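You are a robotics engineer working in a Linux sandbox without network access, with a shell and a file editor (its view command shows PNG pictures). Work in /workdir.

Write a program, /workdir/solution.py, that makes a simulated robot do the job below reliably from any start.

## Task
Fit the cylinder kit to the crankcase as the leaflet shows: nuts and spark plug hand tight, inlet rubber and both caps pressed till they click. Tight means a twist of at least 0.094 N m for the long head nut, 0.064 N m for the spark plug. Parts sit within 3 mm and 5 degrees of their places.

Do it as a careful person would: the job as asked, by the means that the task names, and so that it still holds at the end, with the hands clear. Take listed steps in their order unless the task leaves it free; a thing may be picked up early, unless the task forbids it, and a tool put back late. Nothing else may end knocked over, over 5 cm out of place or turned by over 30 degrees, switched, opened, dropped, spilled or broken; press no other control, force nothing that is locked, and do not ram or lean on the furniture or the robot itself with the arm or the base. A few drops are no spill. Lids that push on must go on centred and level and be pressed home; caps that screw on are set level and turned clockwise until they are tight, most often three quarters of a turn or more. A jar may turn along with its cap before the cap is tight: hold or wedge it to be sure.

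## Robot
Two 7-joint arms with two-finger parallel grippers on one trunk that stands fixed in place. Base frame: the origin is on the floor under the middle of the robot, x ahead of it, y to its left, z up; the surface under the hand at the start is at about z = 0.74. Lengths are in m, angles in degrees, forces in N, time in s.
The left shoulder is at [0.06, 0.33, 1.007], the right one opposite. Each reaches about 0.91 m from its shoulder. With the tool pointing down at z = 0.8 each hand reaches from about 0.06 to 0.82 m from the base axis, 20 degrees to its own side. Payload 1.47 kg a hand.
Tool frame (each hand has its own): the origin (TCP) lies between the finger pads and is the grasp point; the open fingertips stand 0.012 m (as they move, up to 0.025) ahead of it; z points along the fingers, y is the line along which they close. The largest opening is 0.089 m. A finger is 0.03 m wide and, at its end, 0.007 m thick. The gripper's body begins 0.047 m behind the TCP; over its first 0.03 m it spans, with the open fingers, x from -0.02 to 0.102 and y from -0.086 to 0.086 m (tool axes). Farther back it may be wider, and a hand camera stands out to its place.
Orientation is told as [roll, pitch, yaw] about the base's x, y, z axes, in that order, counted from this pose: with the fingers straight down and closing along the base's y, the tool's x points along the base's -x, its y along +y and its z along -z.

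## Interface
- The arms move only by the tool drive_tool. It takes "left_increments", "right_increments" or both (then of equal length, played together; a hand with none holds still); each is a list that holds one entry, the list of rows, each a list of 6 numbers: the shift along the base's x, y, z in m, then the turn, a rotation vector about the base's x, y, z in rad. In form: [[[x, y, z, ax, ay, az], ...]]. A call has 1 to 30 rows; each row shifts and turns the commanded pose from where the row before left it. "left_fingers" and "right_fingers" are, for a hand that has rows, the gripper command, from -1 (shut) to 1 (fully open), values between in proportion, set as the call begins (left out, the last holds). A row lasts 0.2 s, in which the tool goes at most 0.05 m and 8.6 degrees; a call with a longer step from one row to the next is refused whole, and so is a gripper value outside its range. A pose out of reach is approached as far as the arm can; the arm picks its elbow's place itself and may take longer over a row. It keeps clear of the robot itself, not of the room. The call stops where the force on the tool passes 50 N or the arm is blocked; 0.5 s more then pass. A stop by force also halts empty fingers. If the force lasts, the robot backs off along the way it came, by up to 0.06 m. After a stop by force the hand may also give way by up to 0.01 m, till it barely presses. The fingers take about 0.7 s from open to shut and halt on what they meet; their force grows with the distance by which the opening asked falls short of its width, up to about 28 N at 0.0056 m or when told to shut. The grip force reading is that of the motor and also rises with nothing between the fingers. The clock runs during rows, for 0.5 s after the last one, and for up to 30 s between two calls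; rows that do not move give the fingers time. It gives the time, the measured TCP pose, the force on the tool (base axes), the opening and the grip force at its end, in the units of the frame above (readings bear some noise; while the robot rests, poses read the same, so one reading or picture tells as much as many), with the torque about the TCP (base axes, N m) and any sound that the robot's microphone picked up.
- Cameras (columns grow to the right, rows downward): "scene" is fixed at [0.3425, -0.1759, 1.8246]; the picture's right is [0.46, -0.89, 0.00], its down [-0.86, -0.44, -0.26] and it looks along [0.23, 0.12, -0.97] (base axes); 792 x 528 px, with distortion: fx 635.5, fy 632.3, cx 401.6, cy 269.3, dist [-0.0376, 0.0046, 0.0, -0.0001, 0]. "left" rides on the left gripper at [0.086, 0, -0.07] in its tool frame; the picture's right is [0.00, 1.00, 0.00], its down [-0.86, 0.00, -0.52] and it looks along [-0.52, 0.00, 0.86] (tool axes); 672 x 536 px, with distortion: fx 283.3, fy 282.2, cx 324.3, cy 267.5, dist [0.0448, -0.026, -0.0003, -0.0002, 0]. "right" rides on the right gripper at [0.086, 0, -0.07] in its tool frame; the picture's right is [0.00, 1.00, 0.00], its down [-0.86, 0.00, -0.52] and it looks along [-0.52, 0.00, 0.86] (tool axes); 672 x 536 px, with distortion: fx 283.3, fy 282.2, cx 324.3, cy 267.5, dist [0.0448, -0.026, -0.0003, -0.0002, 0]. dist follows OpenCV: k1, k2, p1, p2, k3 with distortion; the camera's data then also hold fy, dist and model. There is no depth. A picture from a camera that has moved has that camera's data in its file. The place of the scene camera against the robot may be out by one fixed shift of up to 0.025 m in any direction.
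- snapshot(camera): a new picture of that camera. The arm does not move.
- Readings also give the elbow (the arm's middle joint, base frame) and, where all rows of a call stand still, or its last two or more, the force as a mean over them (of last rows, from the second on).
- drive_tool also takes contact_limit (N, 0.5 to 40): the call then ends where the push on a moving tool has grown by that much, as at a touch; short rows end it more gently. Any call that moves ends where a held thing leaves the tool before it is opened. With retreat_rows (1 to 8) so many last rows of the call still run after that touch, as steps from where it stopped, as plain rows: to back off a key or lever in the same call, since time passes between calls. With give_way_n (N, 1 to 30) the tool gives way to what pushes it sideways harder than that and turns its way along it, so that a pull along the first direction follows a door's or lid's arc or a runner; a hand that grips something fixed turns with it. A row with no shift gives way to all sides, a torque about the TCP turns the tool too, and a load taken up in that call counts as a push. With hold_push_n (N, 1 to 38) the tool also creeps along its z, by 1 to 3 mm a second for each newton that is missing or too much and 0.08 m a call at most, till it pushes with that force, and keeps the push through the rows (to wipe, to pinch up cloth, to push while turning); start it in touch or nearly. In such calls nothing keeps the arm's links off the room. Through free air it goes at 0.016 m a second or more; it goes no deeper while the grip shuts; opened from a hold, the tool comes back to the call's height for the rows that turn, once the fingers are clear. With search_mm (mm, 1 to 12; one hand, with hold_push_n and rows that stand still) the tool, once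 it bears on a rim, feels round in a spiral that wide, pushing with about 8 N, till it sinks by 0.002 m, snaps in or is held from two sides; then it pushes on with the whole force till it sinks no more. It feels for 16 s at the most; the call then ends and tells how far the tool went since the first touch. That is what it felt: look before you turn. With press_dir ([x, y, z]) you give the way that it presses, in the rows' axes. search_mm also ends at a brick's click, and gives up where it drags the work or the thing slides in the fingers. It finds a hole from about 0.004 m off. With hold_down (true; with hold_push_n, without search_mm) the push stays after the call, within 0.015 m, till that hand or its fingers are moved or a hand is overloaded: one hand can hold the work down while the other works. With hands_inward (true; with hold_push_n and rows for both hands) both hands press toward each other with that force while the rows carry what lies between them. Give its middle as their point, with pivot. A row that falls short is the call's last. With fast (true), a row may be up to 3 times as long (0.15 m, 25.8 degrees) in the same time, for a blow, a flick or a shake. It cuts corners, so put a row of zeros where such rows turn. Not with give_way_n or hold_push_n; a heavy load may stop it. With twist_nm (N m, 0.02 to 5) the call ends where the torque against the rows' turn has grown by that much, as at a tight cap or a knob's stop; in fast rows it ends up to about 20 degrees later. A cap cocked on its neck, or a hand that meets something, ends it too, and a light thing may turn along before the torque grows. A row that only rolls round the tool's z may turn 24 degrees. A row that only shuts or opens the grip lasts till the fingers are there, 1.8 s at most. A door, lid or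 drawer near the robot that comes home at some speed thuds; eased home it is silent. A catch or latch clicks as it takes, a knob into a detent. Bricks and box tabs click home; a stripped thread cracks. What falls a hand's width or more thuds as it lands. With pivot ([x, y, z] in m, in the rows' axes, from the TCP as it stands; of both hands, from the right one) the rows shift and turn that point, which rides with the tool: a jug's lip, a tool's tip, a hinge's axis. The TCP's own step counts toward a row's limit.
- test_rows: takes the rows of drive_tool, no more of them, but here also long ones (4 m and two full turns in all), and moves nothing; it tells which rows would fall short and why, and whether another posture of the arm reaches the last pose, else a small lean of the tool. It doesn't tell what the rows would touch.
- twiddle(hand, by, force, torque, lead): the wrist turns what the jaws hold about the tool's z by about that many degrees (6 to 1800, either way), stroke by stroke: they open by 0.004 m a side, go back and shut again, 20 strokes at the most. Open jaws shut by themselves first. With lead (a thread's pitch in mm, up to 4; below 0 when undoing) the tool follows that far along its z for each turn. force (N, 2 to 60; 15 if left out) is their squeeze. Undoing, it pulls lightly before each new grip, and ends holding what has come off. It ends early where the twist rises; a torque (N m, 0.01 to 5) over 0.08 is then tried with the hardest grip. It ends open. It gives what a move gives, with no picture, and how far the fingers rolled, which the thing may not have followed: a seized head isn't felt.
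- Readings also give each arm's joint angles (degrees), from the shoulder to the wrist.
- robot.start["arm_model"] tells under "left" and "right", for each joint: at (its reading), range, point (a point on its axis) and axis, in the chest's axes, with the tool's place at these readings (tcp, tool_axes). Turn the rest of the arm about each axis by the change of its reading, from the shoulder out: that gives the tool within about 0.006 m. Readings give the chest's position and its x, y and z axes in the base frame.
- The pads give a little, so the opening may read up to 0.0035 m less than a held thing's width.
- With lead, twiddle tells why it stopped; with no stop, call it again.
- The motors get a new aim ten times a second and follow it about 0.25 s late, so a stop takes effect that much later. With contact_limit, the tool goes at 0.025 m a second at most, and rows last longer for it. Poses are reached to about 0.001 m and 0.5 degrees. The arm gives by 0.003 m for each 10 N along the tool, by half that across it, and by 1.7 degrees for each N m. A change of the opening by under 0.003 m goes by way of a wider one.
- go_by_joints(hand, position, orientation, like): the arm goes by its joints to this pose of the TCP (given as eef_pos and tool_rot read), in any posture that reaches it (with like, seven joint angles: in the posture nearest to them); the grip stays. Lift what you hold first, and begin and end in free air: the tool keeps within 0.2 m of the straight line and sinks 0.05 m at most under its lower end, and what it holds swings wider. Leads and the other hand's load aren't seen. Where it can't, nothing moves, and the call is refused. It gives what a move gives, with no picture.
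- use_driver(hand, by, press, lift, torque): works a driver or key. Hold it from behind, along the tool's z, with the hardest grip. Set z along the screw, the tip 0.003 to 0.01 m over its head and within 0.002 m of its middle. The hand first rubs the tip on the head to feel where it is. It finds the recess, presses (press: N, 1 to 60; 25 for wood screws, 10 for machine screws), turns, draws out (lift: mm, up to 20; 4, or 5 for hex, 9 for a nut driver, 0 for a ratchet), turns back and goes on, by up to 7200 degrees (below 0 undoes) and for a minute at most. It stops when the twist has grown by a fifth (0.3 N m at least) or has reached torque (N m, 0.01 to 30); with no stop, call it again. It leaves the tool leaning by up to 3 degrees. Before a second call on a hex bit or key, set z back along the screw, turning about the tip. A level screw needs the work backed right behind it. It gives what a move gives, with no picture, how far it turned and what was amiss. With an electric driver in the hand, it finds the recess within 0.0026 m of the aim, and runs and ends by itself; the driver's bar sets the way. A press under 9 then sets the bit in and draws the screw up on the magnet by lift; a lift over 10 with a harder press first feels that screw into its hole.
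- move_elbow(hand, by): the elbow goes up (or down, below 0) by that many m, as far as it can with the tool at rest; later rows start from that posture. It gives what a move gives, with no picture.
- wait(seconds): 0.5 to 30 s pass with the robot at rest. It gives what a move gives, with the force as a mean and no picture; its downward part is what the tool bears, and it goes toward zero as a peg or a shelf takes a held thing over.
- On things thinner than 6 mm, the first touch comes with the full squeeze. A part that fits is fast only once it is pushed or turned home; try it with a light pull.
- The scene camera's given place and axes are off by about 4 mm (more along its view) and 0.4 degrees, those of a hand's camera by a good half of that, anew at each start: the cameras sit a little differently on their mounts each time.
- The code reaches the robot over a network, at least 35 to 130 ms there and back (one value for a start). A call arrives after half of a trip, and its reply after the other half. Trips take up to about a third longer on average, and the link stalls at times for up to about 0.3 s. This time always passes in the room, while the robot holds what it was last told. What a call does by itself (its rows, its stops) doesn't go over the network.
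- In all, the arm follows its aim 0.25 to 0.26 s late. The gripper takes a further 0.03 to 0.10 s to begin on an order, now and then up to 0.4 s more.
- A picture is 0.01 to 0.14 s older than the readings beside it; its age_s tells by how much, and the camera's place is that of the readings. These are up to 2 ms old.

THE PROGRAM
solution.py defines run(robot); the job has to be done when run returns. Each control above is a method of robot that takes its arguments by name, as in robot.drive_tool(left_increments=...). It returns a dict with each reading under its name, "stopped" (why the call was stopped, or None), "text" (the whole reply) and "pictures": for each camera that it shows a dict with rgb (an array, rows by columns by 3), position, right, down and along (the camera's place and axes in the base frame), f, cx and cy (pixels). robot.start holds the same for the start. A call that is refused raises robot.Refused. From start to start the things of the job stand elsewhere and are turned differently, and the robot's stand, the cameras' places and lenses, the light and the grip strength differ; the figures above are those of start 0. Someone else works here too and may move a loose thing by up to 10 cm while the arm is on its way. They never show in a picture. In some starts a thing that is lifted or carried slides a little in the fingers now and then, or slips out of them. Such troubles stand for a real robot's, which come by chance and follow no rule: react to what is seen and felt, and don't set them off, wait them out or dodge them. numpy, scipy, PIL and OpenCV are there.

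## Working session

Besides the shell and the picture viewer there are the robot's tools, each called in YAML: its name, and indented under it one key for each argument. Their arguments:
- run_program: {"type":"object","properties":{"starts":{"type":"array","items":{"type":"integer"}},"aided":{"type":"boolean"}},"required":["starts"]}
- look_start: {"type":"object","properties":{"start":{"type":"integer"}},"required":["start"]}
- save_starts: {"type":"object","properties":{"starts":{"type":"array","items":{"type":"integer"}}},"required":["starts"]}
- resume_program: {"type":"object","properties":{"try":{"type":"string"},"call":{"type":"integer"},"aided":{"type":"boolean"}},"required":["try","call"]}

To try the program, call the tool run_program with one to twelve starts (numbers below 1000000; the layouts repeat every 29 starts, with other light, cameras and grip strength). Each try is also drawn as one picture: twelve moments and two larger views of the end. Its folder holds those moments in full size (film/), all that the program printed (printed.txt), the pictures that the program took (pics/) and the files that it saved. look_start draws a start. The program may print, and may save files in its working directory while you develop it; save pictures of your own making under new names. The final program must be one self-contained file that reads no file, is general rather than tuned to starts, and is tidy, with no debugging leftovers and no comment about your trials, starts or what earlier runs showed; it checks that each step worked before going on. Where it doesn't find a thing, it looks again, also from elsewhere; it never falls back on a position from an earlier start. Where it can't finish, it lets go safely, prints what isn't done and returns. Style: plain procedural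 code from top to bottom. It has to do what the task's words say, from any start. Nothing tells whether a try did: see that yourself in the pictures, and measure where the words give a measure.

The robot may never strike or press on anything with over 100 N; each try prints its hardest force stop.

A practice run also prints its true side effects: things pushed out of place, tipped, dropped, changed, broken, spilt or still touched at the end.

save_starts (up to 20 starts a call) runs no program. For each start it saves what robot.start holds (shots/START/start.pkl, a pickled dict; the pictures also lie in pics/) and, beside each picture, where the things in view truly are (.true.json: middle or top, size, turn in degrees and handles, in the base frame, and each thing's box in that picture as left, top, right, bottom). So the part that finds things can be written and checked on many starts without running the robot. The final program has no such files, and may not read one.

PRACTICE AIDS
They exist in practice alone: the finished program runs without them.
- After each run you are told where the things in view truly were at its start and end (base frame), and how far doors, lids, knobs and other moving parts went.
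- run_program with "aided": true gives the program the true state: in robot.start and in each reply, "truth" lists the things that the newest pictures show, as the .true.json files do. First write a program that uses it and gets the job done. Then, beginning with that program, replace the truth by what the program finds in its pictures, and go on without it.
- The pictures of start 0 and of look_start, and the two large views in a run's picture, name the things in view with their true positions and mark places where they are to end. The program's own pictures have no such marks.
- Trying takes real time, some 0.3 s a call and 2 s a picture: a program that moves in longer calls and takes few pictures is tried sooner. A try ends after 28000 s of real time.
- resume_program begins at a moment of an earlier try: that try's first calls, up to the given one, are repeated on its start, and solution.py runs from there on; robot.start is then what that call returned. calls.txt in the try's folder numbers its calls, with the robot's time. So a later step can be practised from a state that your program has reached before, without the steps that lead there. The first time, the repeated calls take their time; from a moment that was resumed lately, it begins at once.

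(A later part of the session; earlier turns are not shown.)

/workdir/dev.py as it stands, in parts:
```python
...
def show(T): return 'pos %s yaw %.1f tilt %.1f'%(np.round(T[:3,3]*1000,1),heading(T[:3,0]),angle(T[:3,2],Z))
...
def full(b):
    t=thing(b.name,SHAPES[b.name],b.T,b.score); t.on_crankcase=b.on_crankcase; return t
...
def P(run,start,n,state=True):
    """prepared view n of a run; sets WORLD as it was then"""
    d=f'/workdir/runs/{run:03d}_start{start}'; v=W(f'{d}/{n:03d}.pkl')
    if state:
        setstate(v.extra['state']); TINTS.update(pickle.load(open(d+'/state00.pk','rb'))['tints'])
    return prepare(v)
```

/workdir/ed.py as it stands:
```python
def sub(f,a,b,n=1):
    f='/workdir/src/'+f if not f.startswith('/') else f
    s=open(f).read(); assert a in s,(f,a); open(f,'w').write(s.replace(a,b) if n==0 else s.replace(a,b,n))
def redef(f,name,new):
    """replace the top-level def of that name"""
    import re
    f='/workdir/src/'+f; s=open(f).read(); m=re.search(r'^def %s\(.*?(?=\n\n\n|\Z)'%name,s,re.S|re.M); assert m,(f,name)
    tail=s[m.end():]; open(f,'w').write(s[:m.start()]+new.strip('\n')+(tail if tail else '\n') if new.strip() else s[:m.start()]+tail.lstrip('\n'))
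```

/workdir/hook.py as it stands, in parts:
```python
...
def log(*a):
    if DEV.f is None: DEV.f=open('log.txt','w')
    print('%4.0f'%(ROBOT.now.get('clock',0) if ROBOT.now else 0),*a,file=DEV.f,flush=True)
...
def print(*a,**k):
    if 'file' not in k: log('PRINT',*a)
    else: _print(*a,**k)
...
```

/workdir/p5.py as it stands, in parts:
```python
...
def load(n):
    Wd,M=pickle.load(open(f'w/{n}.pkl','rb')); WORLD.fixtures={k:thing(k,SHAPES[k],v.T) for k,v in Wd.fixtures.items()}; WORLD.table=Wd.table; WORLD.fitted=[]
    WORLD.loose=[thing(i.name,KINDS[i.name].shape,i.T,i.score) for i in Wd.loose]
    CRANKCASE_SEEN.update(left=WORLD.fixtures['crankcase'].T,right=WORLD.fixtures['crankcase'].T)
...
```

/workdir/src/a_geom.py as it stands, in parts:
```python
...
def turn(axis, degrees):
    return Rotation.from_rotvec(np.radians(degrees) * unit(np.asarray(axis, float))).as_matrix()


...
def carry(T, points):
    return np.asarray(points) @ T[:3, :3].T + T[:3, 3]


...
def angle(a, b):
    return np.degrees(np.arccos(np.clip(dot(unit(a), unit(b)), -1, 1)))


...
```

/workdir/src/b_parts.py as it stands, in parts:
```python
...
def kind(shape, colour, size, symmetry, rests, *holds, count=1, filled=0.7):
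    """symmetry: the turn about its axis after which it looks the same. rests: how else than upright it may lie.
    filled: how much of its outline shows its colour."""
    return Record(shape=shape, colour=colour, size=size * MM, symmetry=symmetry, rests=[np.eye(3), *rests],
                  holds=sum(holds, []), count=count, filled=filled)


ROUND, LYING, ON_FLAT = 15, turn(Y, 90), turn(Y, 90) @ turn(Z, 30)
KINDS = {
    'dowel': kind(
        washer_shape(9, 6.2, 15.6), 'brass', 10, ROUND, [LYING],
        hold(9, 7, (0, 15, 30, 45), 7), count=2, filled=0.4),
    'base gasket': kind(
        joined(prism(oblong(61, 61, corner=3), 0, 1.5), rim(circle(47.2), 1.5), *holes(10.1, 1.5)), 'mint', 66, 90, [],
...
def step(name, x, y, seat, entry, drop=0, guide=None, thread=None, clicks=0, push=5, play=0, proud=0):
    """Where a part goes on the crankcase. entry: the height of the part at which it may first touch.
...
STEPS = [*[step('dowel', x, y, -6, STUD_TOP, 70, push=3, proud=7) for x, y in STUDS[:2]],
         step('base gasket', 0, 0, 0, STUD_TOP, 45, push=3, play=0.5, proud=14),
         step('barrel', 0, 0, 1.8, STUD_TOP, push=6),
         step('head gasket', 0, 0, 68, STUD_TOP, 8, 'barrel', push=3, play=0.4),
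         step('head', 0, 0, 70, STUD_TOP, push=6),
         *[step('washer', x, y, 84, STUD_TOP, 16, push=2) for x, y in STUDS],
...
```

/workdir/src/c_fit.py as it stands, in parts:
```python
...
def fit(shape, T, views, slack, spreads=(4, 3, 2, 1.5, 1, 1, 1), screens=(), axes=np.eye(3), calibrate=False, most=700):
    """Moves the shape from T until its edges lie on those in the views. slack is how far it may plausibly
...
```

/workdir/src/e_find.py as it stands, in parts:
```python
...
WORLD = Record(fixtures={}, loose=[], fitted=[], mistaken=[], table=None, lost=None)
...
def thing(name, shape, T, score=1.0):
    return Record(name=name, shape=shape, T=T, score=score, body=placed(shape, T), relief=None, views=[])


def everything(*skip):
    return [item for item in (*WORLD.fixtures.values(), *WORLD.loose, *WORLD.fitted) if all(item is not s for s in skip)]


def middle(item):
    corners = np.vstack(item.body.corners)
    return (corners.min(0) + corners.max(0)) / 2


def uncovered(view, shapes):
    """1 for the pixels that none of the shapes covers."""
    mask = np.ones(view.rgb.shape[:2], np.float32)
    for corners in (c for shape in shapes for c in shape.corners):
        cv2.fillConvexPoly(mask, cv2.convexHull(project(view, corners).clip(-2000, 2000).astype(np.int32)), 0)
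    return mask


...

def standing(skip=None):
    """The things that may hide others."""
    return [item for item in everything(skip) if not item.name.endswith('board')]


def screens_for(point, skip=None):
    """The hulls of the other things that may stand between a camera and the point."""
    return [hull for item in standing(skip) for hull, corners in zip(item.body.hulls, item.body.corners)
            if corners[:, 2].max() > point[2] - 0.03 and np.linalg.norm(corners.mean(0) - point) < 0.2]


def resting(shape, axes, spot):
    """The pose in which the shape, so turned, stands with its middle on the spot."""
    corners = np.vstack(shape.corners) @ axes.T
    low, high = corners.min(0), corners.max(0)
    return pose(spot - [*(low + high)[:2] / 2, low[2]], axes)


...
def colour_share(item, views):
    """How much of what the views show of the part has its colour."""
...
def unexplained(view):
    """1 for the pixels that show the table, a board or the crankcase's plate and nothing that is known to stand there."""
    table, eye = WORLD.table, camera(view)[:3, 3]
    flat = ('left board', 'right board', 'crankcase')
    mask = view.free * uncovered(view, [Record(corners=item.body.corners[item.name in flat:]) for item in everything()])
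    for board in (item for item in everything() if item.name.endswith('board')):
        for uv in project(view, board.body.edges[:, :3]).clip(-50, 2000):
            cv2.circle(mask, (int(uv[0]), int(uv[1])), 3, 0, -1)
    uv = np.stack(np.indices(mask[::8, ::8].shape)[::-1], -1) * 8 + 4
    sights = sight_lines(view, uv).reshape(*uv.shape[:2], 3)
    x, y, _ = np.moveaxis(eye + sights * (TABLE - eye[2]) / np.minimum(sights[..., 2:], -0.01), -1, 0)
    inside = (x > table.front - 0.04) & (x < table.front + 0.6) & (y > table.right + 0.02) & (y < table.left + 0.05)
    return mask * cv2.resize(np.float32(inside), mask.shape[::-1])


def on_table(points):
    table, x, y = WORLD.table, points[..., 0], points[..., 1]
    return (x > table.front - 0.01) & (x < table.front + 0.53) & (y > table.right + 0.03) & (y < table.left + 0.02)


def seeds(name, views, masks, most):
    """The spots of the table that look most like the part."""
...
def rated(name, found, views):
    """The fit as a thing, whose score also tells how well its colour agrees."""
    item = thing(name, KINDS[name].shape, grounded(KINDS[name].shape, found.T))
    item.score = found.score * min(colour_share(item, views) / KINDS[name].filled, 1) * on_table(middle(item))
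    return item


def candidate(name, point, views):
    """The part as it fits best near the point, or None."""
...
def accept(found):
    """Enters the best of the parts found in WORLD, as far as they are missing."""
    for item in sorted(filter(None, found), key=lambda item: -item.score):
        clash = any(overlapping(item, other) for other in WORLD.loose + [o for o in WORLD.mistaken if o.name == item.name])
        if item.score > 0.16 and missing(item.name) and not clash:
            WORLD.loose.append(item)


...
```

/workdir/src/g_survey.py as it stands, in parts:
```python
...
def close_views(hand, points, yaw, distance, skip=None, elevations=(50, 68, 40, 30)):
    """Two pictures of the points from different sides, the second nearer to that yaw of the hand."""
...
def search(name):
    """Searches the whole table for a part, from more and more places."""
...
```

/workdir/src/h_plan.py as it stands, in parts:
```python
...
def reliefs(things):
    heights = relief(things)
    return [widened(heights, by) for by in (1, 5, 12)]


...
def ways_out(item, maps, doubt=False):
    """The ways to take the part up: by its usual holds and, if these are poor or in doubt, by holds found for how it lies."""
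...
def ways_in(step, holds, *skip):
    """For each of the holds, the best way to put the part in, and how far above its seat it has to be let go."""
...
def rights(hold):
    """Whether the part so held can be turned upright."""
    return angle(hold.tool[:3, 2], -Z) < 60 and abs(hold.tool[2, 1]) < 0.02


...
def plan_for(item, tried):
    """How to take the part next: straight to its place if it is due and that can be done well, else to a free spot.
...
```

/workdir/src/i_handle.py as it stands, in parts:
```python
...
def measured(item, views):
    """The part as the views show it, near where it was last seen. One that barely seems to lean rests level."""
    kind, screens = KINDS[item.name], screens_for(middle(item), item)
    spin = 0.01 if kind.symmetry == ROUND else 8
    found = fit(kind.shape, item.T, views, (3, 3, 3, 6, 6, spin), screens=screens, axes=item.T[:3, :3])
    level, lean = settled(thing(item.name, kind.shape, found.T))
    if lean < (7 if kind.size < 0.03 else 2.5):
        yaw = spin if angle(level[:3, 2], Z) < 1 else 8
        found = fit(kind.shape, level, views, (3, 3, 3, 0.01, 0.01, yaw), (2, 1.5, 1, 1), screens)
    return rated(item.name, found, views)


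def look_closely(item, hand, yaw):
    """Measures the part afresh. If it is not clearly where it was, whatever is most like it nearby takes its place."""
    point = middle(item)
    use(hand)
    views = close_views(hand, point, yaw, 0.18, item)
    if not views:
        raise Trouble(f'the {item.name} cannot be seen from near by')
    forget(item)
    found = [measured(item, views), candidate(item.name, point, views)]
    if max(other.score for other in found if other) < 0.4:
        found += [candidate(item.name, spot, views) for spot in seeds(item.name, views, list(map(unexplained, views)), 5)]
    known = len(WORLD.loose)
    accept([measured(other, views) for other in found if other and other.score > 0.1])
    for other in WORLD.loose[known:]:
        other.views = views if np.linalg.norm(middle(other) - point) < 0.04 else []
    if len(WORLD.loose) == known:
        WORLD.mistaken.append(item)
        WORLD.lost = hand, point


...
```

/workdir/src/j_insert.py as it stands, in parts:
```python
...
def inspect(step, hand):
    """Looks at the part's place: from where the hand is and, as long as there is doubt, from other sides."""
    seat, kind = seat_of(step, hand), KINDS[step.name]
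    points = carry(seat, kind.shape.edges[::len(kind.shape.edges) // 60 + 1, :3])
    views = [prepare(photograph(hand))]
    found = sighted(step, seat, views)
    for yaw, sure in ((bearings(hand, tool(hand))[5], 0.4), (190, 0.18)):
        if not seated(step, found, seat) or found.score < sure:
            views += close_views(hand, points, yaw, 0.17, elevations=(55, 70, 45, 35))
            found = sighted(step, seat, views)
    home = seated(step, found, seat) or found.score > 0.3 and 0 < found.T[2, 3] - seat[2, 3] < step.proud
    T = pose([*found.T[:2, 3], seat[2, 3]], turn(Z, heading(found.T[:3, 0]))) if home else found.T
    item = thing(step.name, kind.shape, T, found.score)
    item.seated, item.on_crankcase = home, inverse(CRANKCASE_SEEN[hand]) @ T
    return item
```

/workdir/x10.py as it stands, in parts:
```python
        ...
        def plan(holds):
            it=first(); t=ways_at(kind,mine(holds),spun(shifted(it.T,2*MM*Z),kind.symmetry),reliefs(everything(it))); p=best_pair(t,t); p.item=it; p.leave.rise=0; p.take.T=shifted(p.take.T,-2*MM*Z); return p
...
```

```bash
cd /workdir && export OMP_NUM_THREADS=1 OPENBLAS_NUM_THREADS=1; cat > g3.py <<'E'
import dev
from dev import *
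st=pickle.load(open('runs/033_start106/state01.pk','rb'))
def sh(i): return '%.2f mid %s axis %s'%(i.score,(middle(i)*1000).round(1),i.T[:3,2].round(2))
o=rated
def rated(name,found,views):
    it=o(name,found,views)
    if it.score>.15: print('     fit %.2f ev %.1f colour %.2f lift %.1f'%(found.score,found.evidence,colour_share(it,views),(it.T[2,3]-found.T[2,3])*1e3),sh(it))
    return it
dev.rated=rated
old=screens_for
def new(point,skip=None):
    return old(point,skip)+[i.body.hulls[0] for i in everything() if i.name.endswith('board')]
for f in (old,new):
  dev.screens_for=f; print(f.__name__)
  for pair in ((30,31),(33,34),(36,37)):
    vs=[P(33,106,n) for n in pair]
    item=[i for i in WORLD.loose if i.name=='dowel'][0] if pair[0]>60 else [full(b) for b in st['loose'] if b.name=='dowel'][0]
    WORLD.loose=[i for i in WORLD.loose if i.name!='dowel']
    print(pair); a=measured(item,vs)
    for spot in seeds('dowel', vs, list(map(unexplained, vs)), 5):
        c=candidate('dowel',spot,vs); c and c.score>.1 and measured(c,vs)
E
python3 g3.py
```

```text
screens_for
(30, 31)
     fit 0.35 ev 19.0 colour 0.78 lift 1.0 0.35 mid [697.3 163.5 744.5] axis [ 0.08 -1.    0.  ]
     fit 0.33 ev 18.2 colour 0.78 lift 1.0 0.33 mid [697.8 163.4 744.7] axis [ 0.03  1.   -0.03]
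     fit 0.33 ev 18.1 colour 0.77 lift 0.8 0.33 mid [697.8 163.5 744.5] axis [ 0.05  1.   -0.  ]
     fit 0.38 ev 22.5 colour 0.48 lift 0.0 0.38 mid [695.2 167.2 749.8] axis [-0.99 -0.03  0.13]
     fit 0.37 ev 23.6 colour 0.47 lift 0.0 0.37 mid [695.  167.3 749.5] axis [-0.98 -0.04  0.19]
(33, 34)
     fit 0.32 ev 19.2 colour 0.76 lift 1.6 0.32 mid [697.5 162.4 744.5] axis [ 0.1  -0.99 -0.  ]
     fit 0.34 ev 18.6 colour 0.74 lift 1.9 0.34 mid [697.6 162.5 744.8] axis [-0.05  1.   -0.05]
     fit 0.39 ev 22.1 colour 0.74 lift 2.8 0.39 mid [697.6 161.3 745.5] axis [-0.08  0.99 -0.13]
     fit 0.33 ev 19.0 colour 0.76 lift 1.8 0.33 mid [697.5 162.2 744.6] axis [ 0.08 -1.    0.02]
     fit 0.33 ev 18.4 colour 0.75 lift 2.0 0.33 mid [697.5 162.  744.5] axis [ 0.08 -1.    0.  ]
(36, 37)
     fit 0.31 ev 15.8 colour 0.77 lift 1.0 0.31 mid [697.5 163.3 744.5] axis [ 0.02 -1.    0.  ]
     fit 0.30 ev 14.9 colour 0.77 lift 1.0 0.30 mid [697.7 163.2 744.7] axis [-0.02 -1.    0.02]
     fit 0.29 ev 14.6 colour 0.76 lift 1.0 0.29 mid [697.7 163.3 744.5] axis [-0.05 -1.    0.  ]
     fit 0.39 ev 22.2 colour 0.49 lift 0.0 0.39 mid [695.  167.1 749.7] axis [ 0.99  0.02 -0.14]
     fit 0.37 ev 23.3 colour 0.49 lift 0.0 0.37 mid [694.8 167.2 749.5] axis [ 0.98  0.04 -0.19]
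     fit 0.20 ev 20.5 colour 0.51 lift 3.2 0.20 mid [693.6 161.9 745.6] axis [-0.98 -0.11  0.15]
     fit 0.18 ev 23.6 colour 0.50 lift 0.0 0.18 mid [694.3 165.1 746.6] axis [-0.98 -0.07  0.2 ]
new
(30, 31)
     fit 0.45 ev 25.1 colour 0.78 lift 1.0 0.45 mid [697.3 163.5 744.5] axis [ 0.08 -1.    0.  ]
     fit 0.41 ev 24.2 colour 0.78 lift 1.0 0.41 mid [697.7 163.4 744.7] axis [-0.03 -1.    0.02]
     fit 0.42 ev 24.1 colour 0.77 lift 0.8 0.42 mid [697.8 163.5 744.5] axis [-0.05 -1.    0.  ]
     fit 0.38 ev 22.5 colour 0.48 lift 0.0 0.38 mid [695.2 167.2 749.8] axis [-0.99 -0.03  0.13]
     fit 0.37 ev 23.7 colour 0.46 lift 0.0 0.37 mid [695.  167.3 749.4] axis [-0.98 -0.04  0.19]
(33, 34)
     fit 0.64 ev 32.4 colour 0.73 lift 0.8 0.64 mid [697.5 163.6 744.5] axis [ 0.08 -1.    0.  ]
     fit 0.62 ev 31.0 colour 0.74 lift 0.9 0.62 mid [697.6 163.5 744.6] axis [-0.06  1.   -0.01]
     fit 0.65 ev 32.6 colour 0.74 lift 0.8 0.65 mid [697.5 163.6 744.5] axis [-0.07  1.   -0.  ]
     fit 0.58 ev 30.4 colour 0.75 lift 1.0 0.58 mid [697.5 163.4 744.5] axis [ 0.07 -1.   -0.01]
     fit 0.65 ev 32.6 colour 0.74 lift 0.8 0.65 mid [697.5 163.6 744.5] axis [ 0.07 -1.    0.  ]
(36, 37)
     fit 0.39 ev 21.7 colour 0.79 lift 1.0 0.39 mid [697.4 163.3 744.5] axis [ 0.04 -1.    0.  ]
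     fit 0.37 ev 20.6 colour 0.78 lift 1.0 0.37 mid [697.7 163.3 744.6] axis [-0.02 -1.    0.02]
     fit 0.37 ev 20.7 colour 0.76 lift 1.0 0.37 mid [697.7 163.3 744.5] axis [-0.05 -1.    0.  ]
     fit 0.39 ev 22.2 colour 0.49 lift 0.0 0.39 mid [695.  167.1 749.7] axis [ 0.99  0.02 -0.14]
     fit 0.37 ev 23.2 colour 0.48 lift 0.0 0.37 mid [694.8 167.2 749.4] axis [ 0.98  0.04 -0.19]
     fit 0.20 ev 20.5 colour 0.51 lift 3.2 0.20 mid [693.6 161.9 745.6] axis [-0.98 -0.11  0.15]
     fit 0.18 ev 24.1 colour 0.50 lift 0.0 0.18 mid [694.3 165.1 746.6] axis [-0.98 -0.07  0.21]
```

```bash
cd /workdir && export OMP_NUM_THREADS=1 OPENBLAS_NUM_THREADS=1; cat ed.py; cat > g4.py <<'E'
import dev
from dev import *
def sh(i): return '%.2f mid %s axis %s'%(i.score,(middle(i)*1000).round(1),i.T[:3,2].round(2))
for n in (31,65):
  for flip in (0,1):
    v=P(33,106,n); WORLD.loose=[i for i in WORLD.loose if i.name!='dowel']
    k=KINDS['dowel']; T=resting(k.shape,turn(Z,(-86 if n==31 else 94)+180*flip)@LYING,np.array([.6975,.1635,.74] if n==31 else [.5277,.116,.74]))
    it=thing('dowel',k.shape,T); WORLD.loose.append(it); print(n,sh(it),show(WORLD.fixtures['crankcase'].T))
    maps=reliefs(everything(it)); takes=ways_out(it,maps); r={k:w for k,w in takes.items() if rights(w.hold)}
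    print(' takes',len(takes),'righting',{k:round(w.cost,1) for k,w in r.items()})
    print(' ways in',{k:(round(w.cost,1),round(w.rise*1e3)) for k,w in ways_in(STEPS[1],{k:w.hold for k,w in r.items()}).items()})
    p=plan_for(it,Counter()); print(' plan',p.key,p.cost,p.direct,show(p.leave.T),p.leave.T[:3,2])
E
python3 g4.py
```

```text
def sub(f,a,b,n=1):
    f='/workdir/src/'+f if not f.startswith('/') else f
    s=open(f).read(); assert a in s,(f,a); open(f,'w').write(s.replace(a,b) if n==0 else s.replace(a,b,n))
def redef(f,name,new):
    """replace the top-level def of that name"""
    import re
    f='/workdir/src/'+f; s=open(f).read(); m=re.search(r'^def %s\(.*?(?=\n\n\n|\Z)'%name,s,re.S|re.M); assert m,(f,name)
    tail=s[m.end():]; open(f,'w').write(s[:m.start()]+new.strip('\n')+(tail if tail else '\n') if new.strip() else s[:m.start()]+tail.lstrip('\n'))
31 1.00 mid [697.5 163.5 744.5] axis [ 0.07 -1.    0.  ] pos [647.   37.7 831.2] yaw -66.7 tilt 0.1
 takes 4 righting {}
 ways in {}
 plan ('left', (90, 0)) 17.736977370560666 False pos [539.4 -15.5 744.5] yaw -161.0 tilt 90.0 [-0.9455 -0.3256  0.    ]
31 1.00 mid [697.5 163.5 744.5] axis [-0.07  1.    0.  ] pos [647.   37.7 831.2] yaw -66.7 tilt 0.1
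 takes 4 righting {}
 ways in {}
 plan ('left', (270, 0)) 17.736977370560684 False pos [528.5 110.2 744.5] yaw 94.0 tilt 90.0 [-0.0698  0.9976  0.    ]
65 1.00 mid [527.7 116.  744.5] axis [-0.07  1.    0.  ] pos [647.   37.7 831.2] yaw -66.7 tilt 0.1
 takes 160 righting {('left', (90, -35)): np.float64(2.7), ('left', (270, 35)): np.float64(2.7), ('left', (270, 45)): np.float64(3.3)}
 ways in {('left', (90, -35)): (np.float64(2.4), 19), ('left', (270, 35)): (np.float64(2.4), 19), ('left', (270, 45)): (np.float64(2.1), 20)}
 plan ('left', (90, -35)) 9.627487900409712 True pos [-23. -23.  -6.] yaw 90.0 tilt 0.0 [0. 0. 1.]
65 1.00 mid [527.7 116.  744.5] axis [ 0.07 -1.    0.  ] pos [647.   37.7 831.2] yaw -66.7 tilt 0.1
 takes 160 righting {('left', (90, -35)): np.float64(3.3), ('right', (90, -35)): np.float64(3.3), ('left', (270, 35)): np.float64(3.7), ('right', (270, 35)): np.float64(3.3)}
 ways in {('left', (90, -35)): (np.float64(2.4), 19), ('right', (90, -35)): (np.float64(2.4), 22), ('left', (270, 35)): (np.float64(2.4), 19), ('right', (270, 35)): (np.float64(2.4), 22)}
 plan ('right', (90, -35)) 10.204857490883402 True pos [-23. -23.  -6.] yaw 45.0 tilt 0.0 [0. 0. 1.]
```

```bash
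cd /workdir && export OMP_NUM_THREADS=1 OPENBLAS_NUM_THREADS=1; rm -rf src_bak4; cp -r src src_bak4; grep -n "standing(" -r src *.py | head; cat > e1.py <<'E'
from ed import *
redef('e_find.py','standing','''
def boards():
    return [item for item in everything() if item.name.endswith('board')]
''')
redef('e_find.py','screens_for','''
def screens_for(point, skip=None):
    """The hulls of the other things that may stand between a camera and the point. A board hides only what lies beside it."""
    plates = [board.body.hulls[0] for board in boards()]
    return [hull for hull in plates if 0 < (hull[:4, :3] @ point - hull[:4, 3]).max() < 0.03] + [
        hull for item in everything(skip, *boards()) for hull, corners in zip(item.body.hulls, item.body.corners)
        if corners[:, 2].max() > point[2] - 0.03 and np.linalg.norm(corners.mean(0) - point) < 0.2]
''')
sub('e_find.py',"for board in (item for item in everything() if item.name.endswith('board')):","for board in boards():")
sub('e_find.py',"""    item.score = found.score * min(colour_share(item, views) / KINDS[name].filled, 1) * on_table(middle(item))
""","""    item.colour = colour_share(item, views)
    item.score = found.score * min(item.colour / KINDS[name].filled, 1) * on_table(middle(item))
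""")
sub('e_find.py',"key=lambda item: -item.score):","key=lambda item: -item.score * item.colour ** 0.5):")
sub('e_find.py',"""def uncovered(view""",'''def outline(item):
    """A few points on the thing's edges."""
    return item.body.edges[::len(item.body.edges) // 60 + 1, :3]


def uncovered(view''')
sub('i_handle.py',"""    if lean < (7 if kind.size < 0.03 else 2.5):
        yaw = spin if angle(level[:3, 2], Z) < 1 else 8
        found = fit(kind.shape, level, views, (3, 3, 3, 0.01, 0.01, yaw), (2, 1.5, 1, 1), screens)
    return rated(item.name, found, views)
""","""    yaw = spin if angle(level[:3, 2], Z) < 1 else 8
    flat = fit(kind.shape, level, views, (3, 3, 3, 0.01, 0.01, yaw), (2, 1.5, 1, 1), screens)
    rests = lean < 2.5 or kind.size < 0.03 and (lean < 7 or lean < 20 and flat.evidence > 0.7 * found.evidence)
    return rated(item.name, flat if rests else found, views)
""")
sub('i_handle.py',"views = close_views(hand, point, yaw, 0.18, item)","views = close_views(hand, outline(item), yaw, 0.18, item)")
sub('j_insert.py',"""    points = carry(seat, kind.shape.edges[::len(kind.shape.edges) // 60 + 1, :3])
""","""    points = outline(thing(step.name, kind.shape, seat))
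""")
E
python3 e1.py; cat > g5.py <<'E'
import dev
from dev import *
st=pickle.load(open('runs/033_start106/state01.pk','rb'))
def sh(i): return '%.2f mid %s axis %s'%(i.score,(middle(i)*1000).round(1),i.T[:3,2].round(2))
for n in (31,34,37,40,43,46,49,52,55,58,61,65):
    vs=[P(33,106,m) for m in (n-1,n)]
    item=[i for i in WORLD.loose if i.name=='dowel'][0]
    dev.use=lambda h:0; dev.close_views=lambda *a,**k: vs
    look_closely(item,'left',0); print(n,sh(item),'->',[sh(i) for i in WORLD.loose if i.name=='dowel'])
E
python3 g5.py
```

```text
src/e_find.py:152:def standing(skip=None):
src/e_find.py:159:    return [hull for item in standing(skip) for hull, corners in zip(item.body.hulls, item.body.corners)
solution.py:723:def standing(skip=None):
solution.py:730:    return [hull for item in standing(skip) for hull, corners in zip(item.body.hulls, item.body.corners)
31 0.66 mid [697.6 163.5 744.8] axis [ 0.15 -0.99 -0.05] -> ['0.44 mid [697.4 163.5 744.5] axis [ 0.03 -1.    0.  ]']
34 0.37 mid [695.  167.3 749.5] axis [-0.98 -0.04  0.19] -> ['0.65 mid [697.5 163.6 744.5] axis [ 0.07 -1.    0.  ]']
37 0.39 mid [697.6 161.3 745.5] axis [-0.08  0.99 -0.13] -> ['0.37 mid [697.7 163.3 744.5] axis [-0.05 -1.    0.  ]']
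40 0.37 mid [694.8 167.2 749.5] axis [ 0.98  0.04 -0.19] -> ['0.60 mid [697.4 163.3 744.5] axis [-0.08  1.   -0.  ]']
43 0.42 mid [697.5 161.6 745.5] axis [-0.07  0.99 -0.14] -> ['0.40 mid [697.8 163.5 744.5] axis [ 0.03  1.   -0.  ]']
46 0.37 mid [695.1 167.2 749.5] axis [ 0.98  0.04 -0.18] -> ['0.38 mid [698.  164.4 744.9] axis [-0.02  1.    0.  ]']
49 0.36 mid [694.8 167.1 749.4] axis [ 0.99  0.03 -0.15] -> ['0.38 mid [697.9 164.3 744.8] axis [ 0.02 -1.   -0.  ]']
52 0.33 mid [694.7 167.2 749.3] axis [ 0.99  0.04 -0.16] -> ['0.27 mid [695.  167.8 747.2] axis [ 0.97  0.07 -0.25]']
55 0.33 mid [694.9 167.3 749. ] axis [ 0.98  0.04 -0.17] -> ['0.40 mid [698.1 164.8 745. ] axis [ 0.01 -1.   -0.  ]']
58 0.34 mid [695.  167.3 749.5] axis [ 0.99  0.03 -0.15] -> ['0.35 mid [698.1 164.6 744.9] axis [0.04 1.   0.  ]']
61 0.29 mid [697.8 164.6 745.5] axis [0.02 0.99 0.14] -> ['0.57 mid [697.6 163.8 744.5] axis [ 0.1 -1.   0. ]']
65 1.00 mid [527.6 117.  744.6] axis [-0.06  1.    0.  ] -> ['0.40 mid [527.7 116.  744.5] axis [-0.06  1.   -0.  ]']
```

```bash
cd /workdir && for d in runs/031_start* runs/033_start*; do echo "## $d"; awk '/== [0-9]+ (inlet|plug cap)/{p=1} /== [0-9]+ (reed|dowel|base|barrel|head|washer|nut|spark)/{p=0} p' $d/log.txt | grep -v "look \|take #\|plan " | cut -c1-150; done | head -230
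```

```text
## runs/031_start108
1357 == 15 plug cap call 735
1391    lower 7  [ 0.2  0.3 24.6] F [-0.5  0.4  0. ]
1393    lower 9  [-0.8  0.  15.9] F [2.1 0.9 0.4]
1397    lower 18  [0.1 0.6 1.3] F [0.2 0.8 3.3]
1399    lower 6  [0.4 0.8 1.1] F [-1.4 -1.5  9.8]
1401    ! drive_tool ['heard: snap'] 
1401    lower 6  [0.5 0.8 0.3] F [-4.  -5.  17.5]
1405   sight #157 n1 0.57 [0.2 0.5 0.7] tilt 0.6 ok
1452 == 17 inlet rubber call 797
1491    lower 6 STOP [ 1.9 -1.9  6.4] F [0.2 0.8 0.1]
1496    ! drive_tool ['heard: snap'] stopped in row 3 (left hand): it sank and bears again, or is held from two sides; the commanded pose is now th
1496    feel [-0.4 -0.3  0.2] F [ 0.9 -0.7  0.6] it sank and bears again, or is held from
1499   sight #167 n1 0.59 [-0.6 -0.1  0.1] tilt 0.5 ok
1499 == 18 inlet cap call 827
1537    lower 6  [0.7 1.  6.1] F [ 0.1 -1.3  0.1]
1540    lower 9  [1.2 0.5 1.6] F [-2.2  0.   7. ]
1542    ! drive_tool ['heard: snap'] 
1542    lower 6  [0.7 0.4 0.1] F [-7.7  2.5 14.7]
1545   sight #172 n1 0.63 [0.1 0.2 0.8] tilt 0.6 ok
## runs/031_start118
1054 == 15 plug cap call 561
1116    lower 8 STOP [ 106.8 -124.9 -166.3] F [0.1 0.5 0.8]
1174    lower 6  [-0.9  0.3 24.3] F [1.3 0.  0.8]
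1176    lower 9  [-0.1  0.2 16.1] F [1.  0.4 0.2]
1181    lower 19  [0.5 0.4 1.2] F [-1.1  0.4  8.7]
1183    ! drive_tool ['heard: snap'] 
1183    lower 6  [1.  0.2 0. ] F [-3.  -1.2 17.3]
1187   sight #120 n1 0.69 [ 0.4 -0.2 -0.1] tilt 0.4 ok
1234 == 17 inlet rubber call 649
1271    ! drive_tool ['heard: snap'] 
1271    lower 5  [0.1 0.1 0.7] F [ 1.6 -0.6 -3.2]
1272    lower 3  [0.2 0.2 0.7] F [-1.7  1.7  3.2]
1276   sight #130 n1 0.55 [0.3 0.2 0.1] tilt 0.6 ok
1276 == 18 inlet cap call 676
1312    lower 6  [-0.3 -0.1  5.9] F [-0.1  0.7  0.3]
1314    lower 8  [ 0.7 -0.3  1.6] F [-2.9  0.9  8.9]
1316    ! drive_tool ['heard: snap, pop'] 
1316    lower 6  [ 1.  -0.8 -2. ] F [-5.2  2.3 13.8]
1318    lower 6  [ 1.5 -1.  -8.2] F [-5.1  3.1 14.2]
1322   NOT FAST
1322   sight #135 n1 0.51 [ 0.7 -0.5  0.6] tilt 1.3 ok
1322   PRESS inlet cap
1335    ! drive_tool ['heard: snap'] stopped in row 21 (left hand): the force on the tool changed by as much as was asked; the commanded pose now l
1335    lower 25 STOP 
1336   PRESS plug cap
1352    lower 25 STOP 
1354   PRESS inlet cap
1369    ! drive_tool ['heard: pop'] stopped in row 24 (left hand): the force on the tool changed by as much as was asked; the commanded pose now l
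1369    lower 25 STOP 
## runs/031_start121
1783 == 15 plug cap call 1005
1825    lower 6  [ 0.9  0.2 24.9] F [-0.6  0.5  0.3]
1827    lower 9  [ 0.4  0.3 20.4] F [-1.7 -1.1  4.1]
1832    lower 23 STOP [ 0.1 -0.1  2. ] F [-0.8 -0.1  0.3]
1834    lower 6  [ 0.2 -0.   1.7] F [-2.3 -1.   5.6]
1836    ! drive_tool ['heard: snap'] 
1836    lower 6  [ 0.2 -0.1  0.5] F [-7.8 -5.7 13.1]
1840   sight #272 n1 0.66 [-0.2 -0.2  0.6] tilt 0.1 ok
1943 == 17 inlet rubber call 1094
1986    lower 6  [0.1 0.2 3.2] F [ 0.4 -0.5 -0.1]
1988    ! drive_tool ['heard: snap'] 
1988    lower 6  [-0.1  0.1  0.4] F [-2.4  0.3  6.4]
1992   sight #286 n1 0.57 [0.1 0.1 0.6] tilt 0.5 ok
1992 == 18 inlet cap call 1125
2032    lower 6  [-0.7  0.1  5. ] F [0.6 0.4 0.7]
2034    lower 8  [0.1 0.5 1.2] F [-1.9 -1.2  5. ]
2036    lower 6  [-0.2  0.5  0.6] F [-3.5 -2.6  9.9]
2038    ! drive_tool ['heard: snap, pop'] 
2038    lower 6  [ 1.4  1.3 -1.4] F [-4.7 -3.2 14.8]
2042   NOT FAST
2042   sight #291 n1 0.52 [ 0.5 -0.   1.1] tilt 1.0 ok
2042   PRESS inlet cap
2042 PRINT inlet cap: the inlet cap cannot be pressed from above; trying again
2213   search inlet cap views 292 327 missing []
2231 PRINT inlet cap: there is no hold for it; trying again
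2268   search near views 332 335 missing ['inlet cap']
2432   search inlet cap views 336 371 missing ['inlet cap']
2602   search inlet cap views 372 407 missing []
2602 FAILED STEP inlet cap
2602   PRESS plug cap
2627    lower 25  
2629   PRESS inlet cap
2629 PRINT Stopped: the inlet cap cannot be pressed from above. Not fitted: 
## runs/031_start122
1329 == 15 plug cap call 629
1362    lower 6  [-0.4 -0.9 25.6] F [ 0.4 -0.3 -0.7]
1364    lower 10  [ 0.1 -0.8 14.5] F [-0.6  0.9 -1.2]
1368    lower 17  [-0.2  0.1  1.1] F [0.3 1.1 1.5]
1370    ! drive_tool ['heard: snap'] 
1370    lower 6  [-0.1  0.1 -0.1] F [-1.4 -2.7 11.7]
1374   sight #126 n1 0.59 [ 0.3  0.1 -0.5] tilt 0.7 ok
1431 == 17 inlet rubber call 692
1482    lower 7  [-0.3 -0.4  2.9] F [0.1 0.1 0.4]
1484    ! drive_tool ['heard: snap'] 
1484    lower 5  [ 0.  -0.1  0.4] F [-2.   2.3  7.7]
1488   sight #136 n1 0.47 [-0.1  0.5  0.2] tilt 0.6 ok
1488 == 18 inlet cap call 720
1522    lower 5  [-1.4 -0.6  8.2] F [1.1 1.3 3.4]
1525    lower 11  [-0.4 -0.3 -0.5] F [1.3 0.1 7.1]
1527    ! drive_tool ['heard: snap'] 
1527    lower 6  [-0.  -0.3 -3.6] F [-3.7  2.8 14.3]
1531   sight #141 n1 0.61 [-0.1  0.   0.5] tilt 1.1 ok
## runs/033_start106
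## runs/033_start113
 487 == 5 inlet rubber call 300
 526    lower 6  [ 0.9 -0.3  2.1] F [-0.5  0.1  1.8]
 528    ! drive_tool ['heard: snap'] 
 528    lower 5  [ 0.3 -0.2  0.9] F [-2.7  2.1  6.7]
 532   sight #69 n1 0.65 [0.6 0.  1. ] tilt 0.3 ok
 532 == 6 inlet cap call 330
 569    lower 7 STOP [ 0.8 -0.3  7.9] F [-0.4 -0.4 -0.6]
 576    ! drive_tool ['heard: pop'] stopped in row 3 (right hand): it sank and bears again, or is held from two sides; the commanded pose is now t
 576    feel [ 0.1 -3.3  1.4] F [-0.2  0.4  0.8]  it sank and bears again, or is held fro
 578    ! drive_tool ['heard: snap'] 
 578    bear 6 dz -0.1 [ 0.3 -1.6  1.3] F [-1.5 -0.5  7.3] clicks 1
 581    bear 9 dz -0.1 [ 0.4 -1.4  1.2] F [-1.5 -0.2  9. ] clicks 1
 583    ! drive_tool ['heard: snap'] 
 583    bear 12 dz -1.4 [-0.  -1.1 -0.2] F [-1.3  0.8 10.9] clicks 2
 590    ! drive_tool ['heard: pop'] 
 590   provoked pop 1
 594   sight #74 n1 0.69 [ 0.2 -0.3  0.9] tilt 1.0 ok
 594   PRESS inlet cap 1 2
 610    lower 8 STOP 
 612    bear 6 dz -0.2 [-1.  -1.1  4.8] clicks 1
 614    bear 10 dz -0.1 [-0.9 -0.5  9.9] clicks 1
 616    bear 14 dz -0.1 [-0.8  1.1 14. ] clicks 1
 619    bear 18 dz -0.2 [-1.2  0.7 18.1] clicks 1
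 621    bear 22 dz -0.1 [ 0.8  1.1 20.8] clicks 1
 623    bear 26 dz -0.1 [ 0.3 -0.7 24.1] clicks 1
 625   PRESS inlet cap 1 2
 633    lower 8 STOP 
 635    bear 6 dz -1.6 [-0.6  1.5  6.7] clicks 1
 637    bear 10 dz -0.1 [0.3 0.3 9.5] clicks 1
 639    bear 14 dz -0.1 [-1.2  0.6 13.3] clicks 1
 642    bear 18 dz -0.1 [-1.5  1.3 18. ] clicks 1
 644    bear 22 dz -0.1 [-1.3  0.5 21.3] clicks 1
 646    bear 26 dz -0.1 [ 0.3 -0.7 24.7] clicks 1
 648 END clicks 1 False
## runs/033_start151
 496 == 5 inlet rubber call 265
 544    lower 6  [ 0.1 -0.7  2. ] F [0.9 1.2 0.9]
 546    ! drive_tool ['heard: snap'] stopped in row 6 (left hand): the force on the tool changed by as much as was asked; the commanded pose now li
 546    lower 5 STOP [ 0.4 -0.2  0.8] F [0.7 0.4 1. ]
 549   sight #60 n1 0.55 [0.1 0.1 0.9] tilt 0.9 ok
 549 == 6 inlet cap call 293
 585    lower 5  [-0.3  0.2  5.5] F [ 0.3 -0.4  0. ]
 587    lower 8 STOP [ 0.2 -0.2  1.4] F [-0.2 -0.1  1.2]
 590    bear 6 dz -0.2 [ 0.5 -0.3  1.2] F [-0.8  0.9  6.5] clicks 1
 592    bear 9 dz -0.1 [ 0.5 -0.4  1.1] F [-0.2  0.2  9.4] clicks 1
 594    ! drive_tool ['heard: snap'] 
 594    bear 12 dz -1.3 [ 0.  -0.2 -0.2] F [ 0.1  1.3 11.4] clicks 2
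 599    ! drive_tool ['heard: pop'] 
 599   provoked pop 1
 604   sight #65 n1 0.58 [ 0.9 -0.6 -0.1] tilt 1.3 ok
 604   PRESS inlet cap 1 2
 614    lower 8 STOP 
 616    bear 6 dz -0.2 [-2.1  0.2  5.8] clicks 1
 618    bear 10 dz -0.1 [0.3 0.9 9.6] clicks 1
 620    bear 14 dz -0.1 [-0.7 -0.3 12.8] clicks 1
 623    bear 18 dz -0.3 [-1.3  0.6 17.8] clicks 1
 625    bear 22 dz 0.0 [-0.7  0.6 21.4] clicks 1
 627    bear 26 dz -0.1 [-1.8  0.2 26.7] clicks 1
 629   PRESS inlet cap 1 2
 638    lower 8 STOP 
 640    bear 6 dz -0.2 [-0.4 -0.7  5.6] clicks 1
 642    bear 10 dz -0.1 [ 0.8  0.7 10.7] clicks 1
 644    bear 14 dz -0.1 [-1.2 -0.2 12.9] clicks 1
 647    bear 18 dz -0.1 [-1.7  1.  17.5] clicks 1
 649    bear 22 dz -0.1 [ 0.2  1.2 20.2] clicks 1
 651    bear 26 dz -0.1 [-0.8 -0.2 25.9] clicks 1
 653 END clicks 1 False
## runs/033_start180
 499 == 5 inlet rubber call 256
 545    lower 5 STOP [ 0.9 -2.1  6.2] F [-0.6  0.   0.6]
 552    feel [-1.7  0.3  5.9] F [ 2.7  0.4 -0.5] it sank and bears again, or is held from
 555    bear 6 dz -0.7 [-1.4 -0.1  5.2] F [0.5 0.9 7. ] clicks 0
 557    bear 9 dz -0.6 [-1.3  0.5  4.6] F [-1.   0.8  8.8] clicks 0
 559    bear 12 dz -0.7 [-0.9  1.2  3.9] F [-0.1  1.6 13.6] clicks 0
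 561    bear 14 dz -0.3 [-0.7  1.5  3.6] F [-2.   0.  14.3] clicks 0
 564    bear 17 dz -1.6 [-0.9  1.7  2. ] F [-1.   1.  17.1] clicks 0
 568   NOT FAST
 568   sight #59 n1 0.49 [ 0.2 -0.2  1.7] tilt 0.6 ok
 568   PRESS inlet rubber 0 1
 576    lower 8 STOP 
 578    ! drive_tool ['heard: snap'] 
 578    bear 6 dz -1.4 [-0.5 -1.3  7.1] clicks 1
 580 == 6 inlet cap call 297
 610    lower 5 STOP [0.9 0.3 9.2] F [0.1 0.  0.4]
 614    feel [ 0.3 -0.5  2.1] F [-0.2 -0.2  1.3] it sank and bears again, or is held from
 616    bear 6 dz -0.7 [ 0.6 -1.   1.4] F [-0.3  0.7  4.8] clicks 1
 618    bear 9 dz -0.1 [ 0.7 -1.   1.3] F [-1.1 -0.1  8.5] clicks 1
 620    ! drive_tool ['heard: snap'] 
 620    bear 12 dz -1.7 [-0.1 -1.  -0.4] F [-0.4  0.4 11.2] clicks 2
 626    ! drive_tool ['heard: pop'] 
 626   provoked pop 1
 631   sight #64 n1 0.57 [ 0.9 -0.5 -0.2] tilt 1.8 ok
 631   PRESS inlet cap 1 2
 641    lower 8 STOP 
 643    bear 6 dz -0.2 [-0.5 -0.2  6.2] clicks 1
 645    bear 10 dz -0.1 [-1.2  0.8 10.7] clicks 1
 647    bear 14 dz -0.1 [ 0.7  0.2 14.3] clicks 1
 650    bear 18 dz -0.1 [-0.6  1.2 19. ] clicks 1
 652    bear 22 dz 0.1 [-0.1  1.3 22.9] clicks 1
 654    bear 26 dz -0.1 [-1.6  0.7 26.5] clicks 1
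 656   PRESS inlet cap 1 2
 665    lower 8 STOP 
 667    bear 6 dz -0.2 [ 0.9 -0.3  5.5] clicks 1
 669    bear 10 dz -0.1 [-0.8  0.3  9.4] clicks 1
 671    bear 14 dz -0.1 [-0.2 -0.4 14.3] clicks 1
 674    bear 18 dz -0.1 [-0.1  0.7 17.6] clicks 1
 676    bear 22 dz -0.2 [-0.8  1.4 23. ] clicks 1
 678    bear 26 dz -0.1 [-0.9  0.7 24.6] clicks 1
 680 END clicks 1 False
```

```bash
cd /workdir && cat > s1.py <<'E'
import glob,re,numpy as np,collections
D=collections.defaultdict(list)
for f in sorted(glob.glob('runs/0[23]*/log.txt')):
    if int(f[5:8])<25: continue
    step=None; armed=False
    for l in open(f):
        m=re.search(r'== \d+ (.*) call',l)
        if m: step=m[1]
        if ' plan ' in l: armed='STAGE' not in l; plan=l.strip()
        m=re.search(r'lower \d+ (STOP)? *\[([^\]]*)\]',l)
        if m and armed:
            v=np.array(m[2].split(),float); armed=False
            if np.hypot(*v[:2])<20:
                D[step].append(np.hypot(*v[:2]))
                if np.hypot(*v[:2])>1.5: print(f[5:-8],step,v,m[1],plan[5:70])
for k,v in D.items(): print(k,len(v),'median %.1f max %.1f'%(np.median(v),max(v)))
E
python3 s1.py; grep -n "" runs/033_start180/calls.txt | sed -n '275,285p' | cut -c1-250
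```

```text
025_start61 base gasket [-1.6 -0.  89.8] None  plan l hold 0 cost 1.2 tilt 0>0 rise 32
027_start100 plug cap [-1.3  1.4 24.5] None   plan r hold 0 cost 1.3 tilt 0>0 rise 0
027_start102 barrel [-0.2 -1.9 88.9] None   plan l hold 3 cost 1.3 tilt 15>15 rise 0
027_start103 barrel [-2.1  1.  87.9] None  plan l hold 1 cost 0.6 tilt 0>0 rise 0
031_start108 barrel [-1.5  0.8 88.2] None  plan l hold 0 cost 0.6 tilt 0>0 rise 0
031_start108 washer [ 1.4  0.7 10.1] STOP  plan r hold 1 cost 2.4 tilt 30>30 rise 8
031_start108 inlet rubber [ 1.9 -1.9  6.4] STOP   plan l hold 12 cost 0.7 tilt 15>15 rise 0
031_start122 base gasket [-1.5 -0.6 90.9] None  plan l hold 0 cost 1.2 tilt 0>0 rise 32
031_start122 head gasket [ 0.  -1.6 22.2] None  plan l hold 0 cost 0.1 tilt 0>0 rise 3
031_start122 washer [-1.5  0.5  8.7] None  plan r hold 0 cost 2.3 tilt 30>30 rise 8
031_start122 inlet cap [-1.4 -0.6  8.2] None   plan l hold 0 cost 1.2 tilt 0>0 rise 0
033_start151 barrel [-0.3  1.6 86.9] None  plan l hold 14 cost 2.3 tilt 35>55 rise 0
033_start180 base gasket [-0.4 -1.5 89.3] None  plan l hold 0 cost 1.2 tilt 0>0 rise 32
033_start180 inlet rubber [ 0.9 -2.1  6.2] STOP  plan l hold 0 cost 0.8 tilt 31>0 rise 0
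dowel 29 median 0.5 max 1.2
base gasket 14 median 0.8 max 1.6
barrel 14 median 0.9 max 2.3
head gasket 10 median 0.6 max 1.6
head 10 median 0.7 max 1.3
washer 35 median 0.6 max 1.6
nut 38 median 0.2 max 1.2
spark plug 9 median 0.4 max 1.4
plug cap 9 median 0.5 max 1.9
reed block 16 median 1.1 max 1.3
inlet rubber 17 median 0.3 max 2.7
inlet cap 15 median 0.7 max 1.5
275:275 539.0 s snapshot
276:276 540.3 s drive_tool
277:277 541.4 s drive_tool
278:278 542.4 s drive_tool
279:279 543.5 s drive_tool
280:280 545.4 s drive_tool
281:281 552.5 s drive_tool
282:282 554.7 s drive_tool
283:283 556.9 s drive_tool
284:284 559.2 s drive_tool
285:285 561.4 s drive_tool
```

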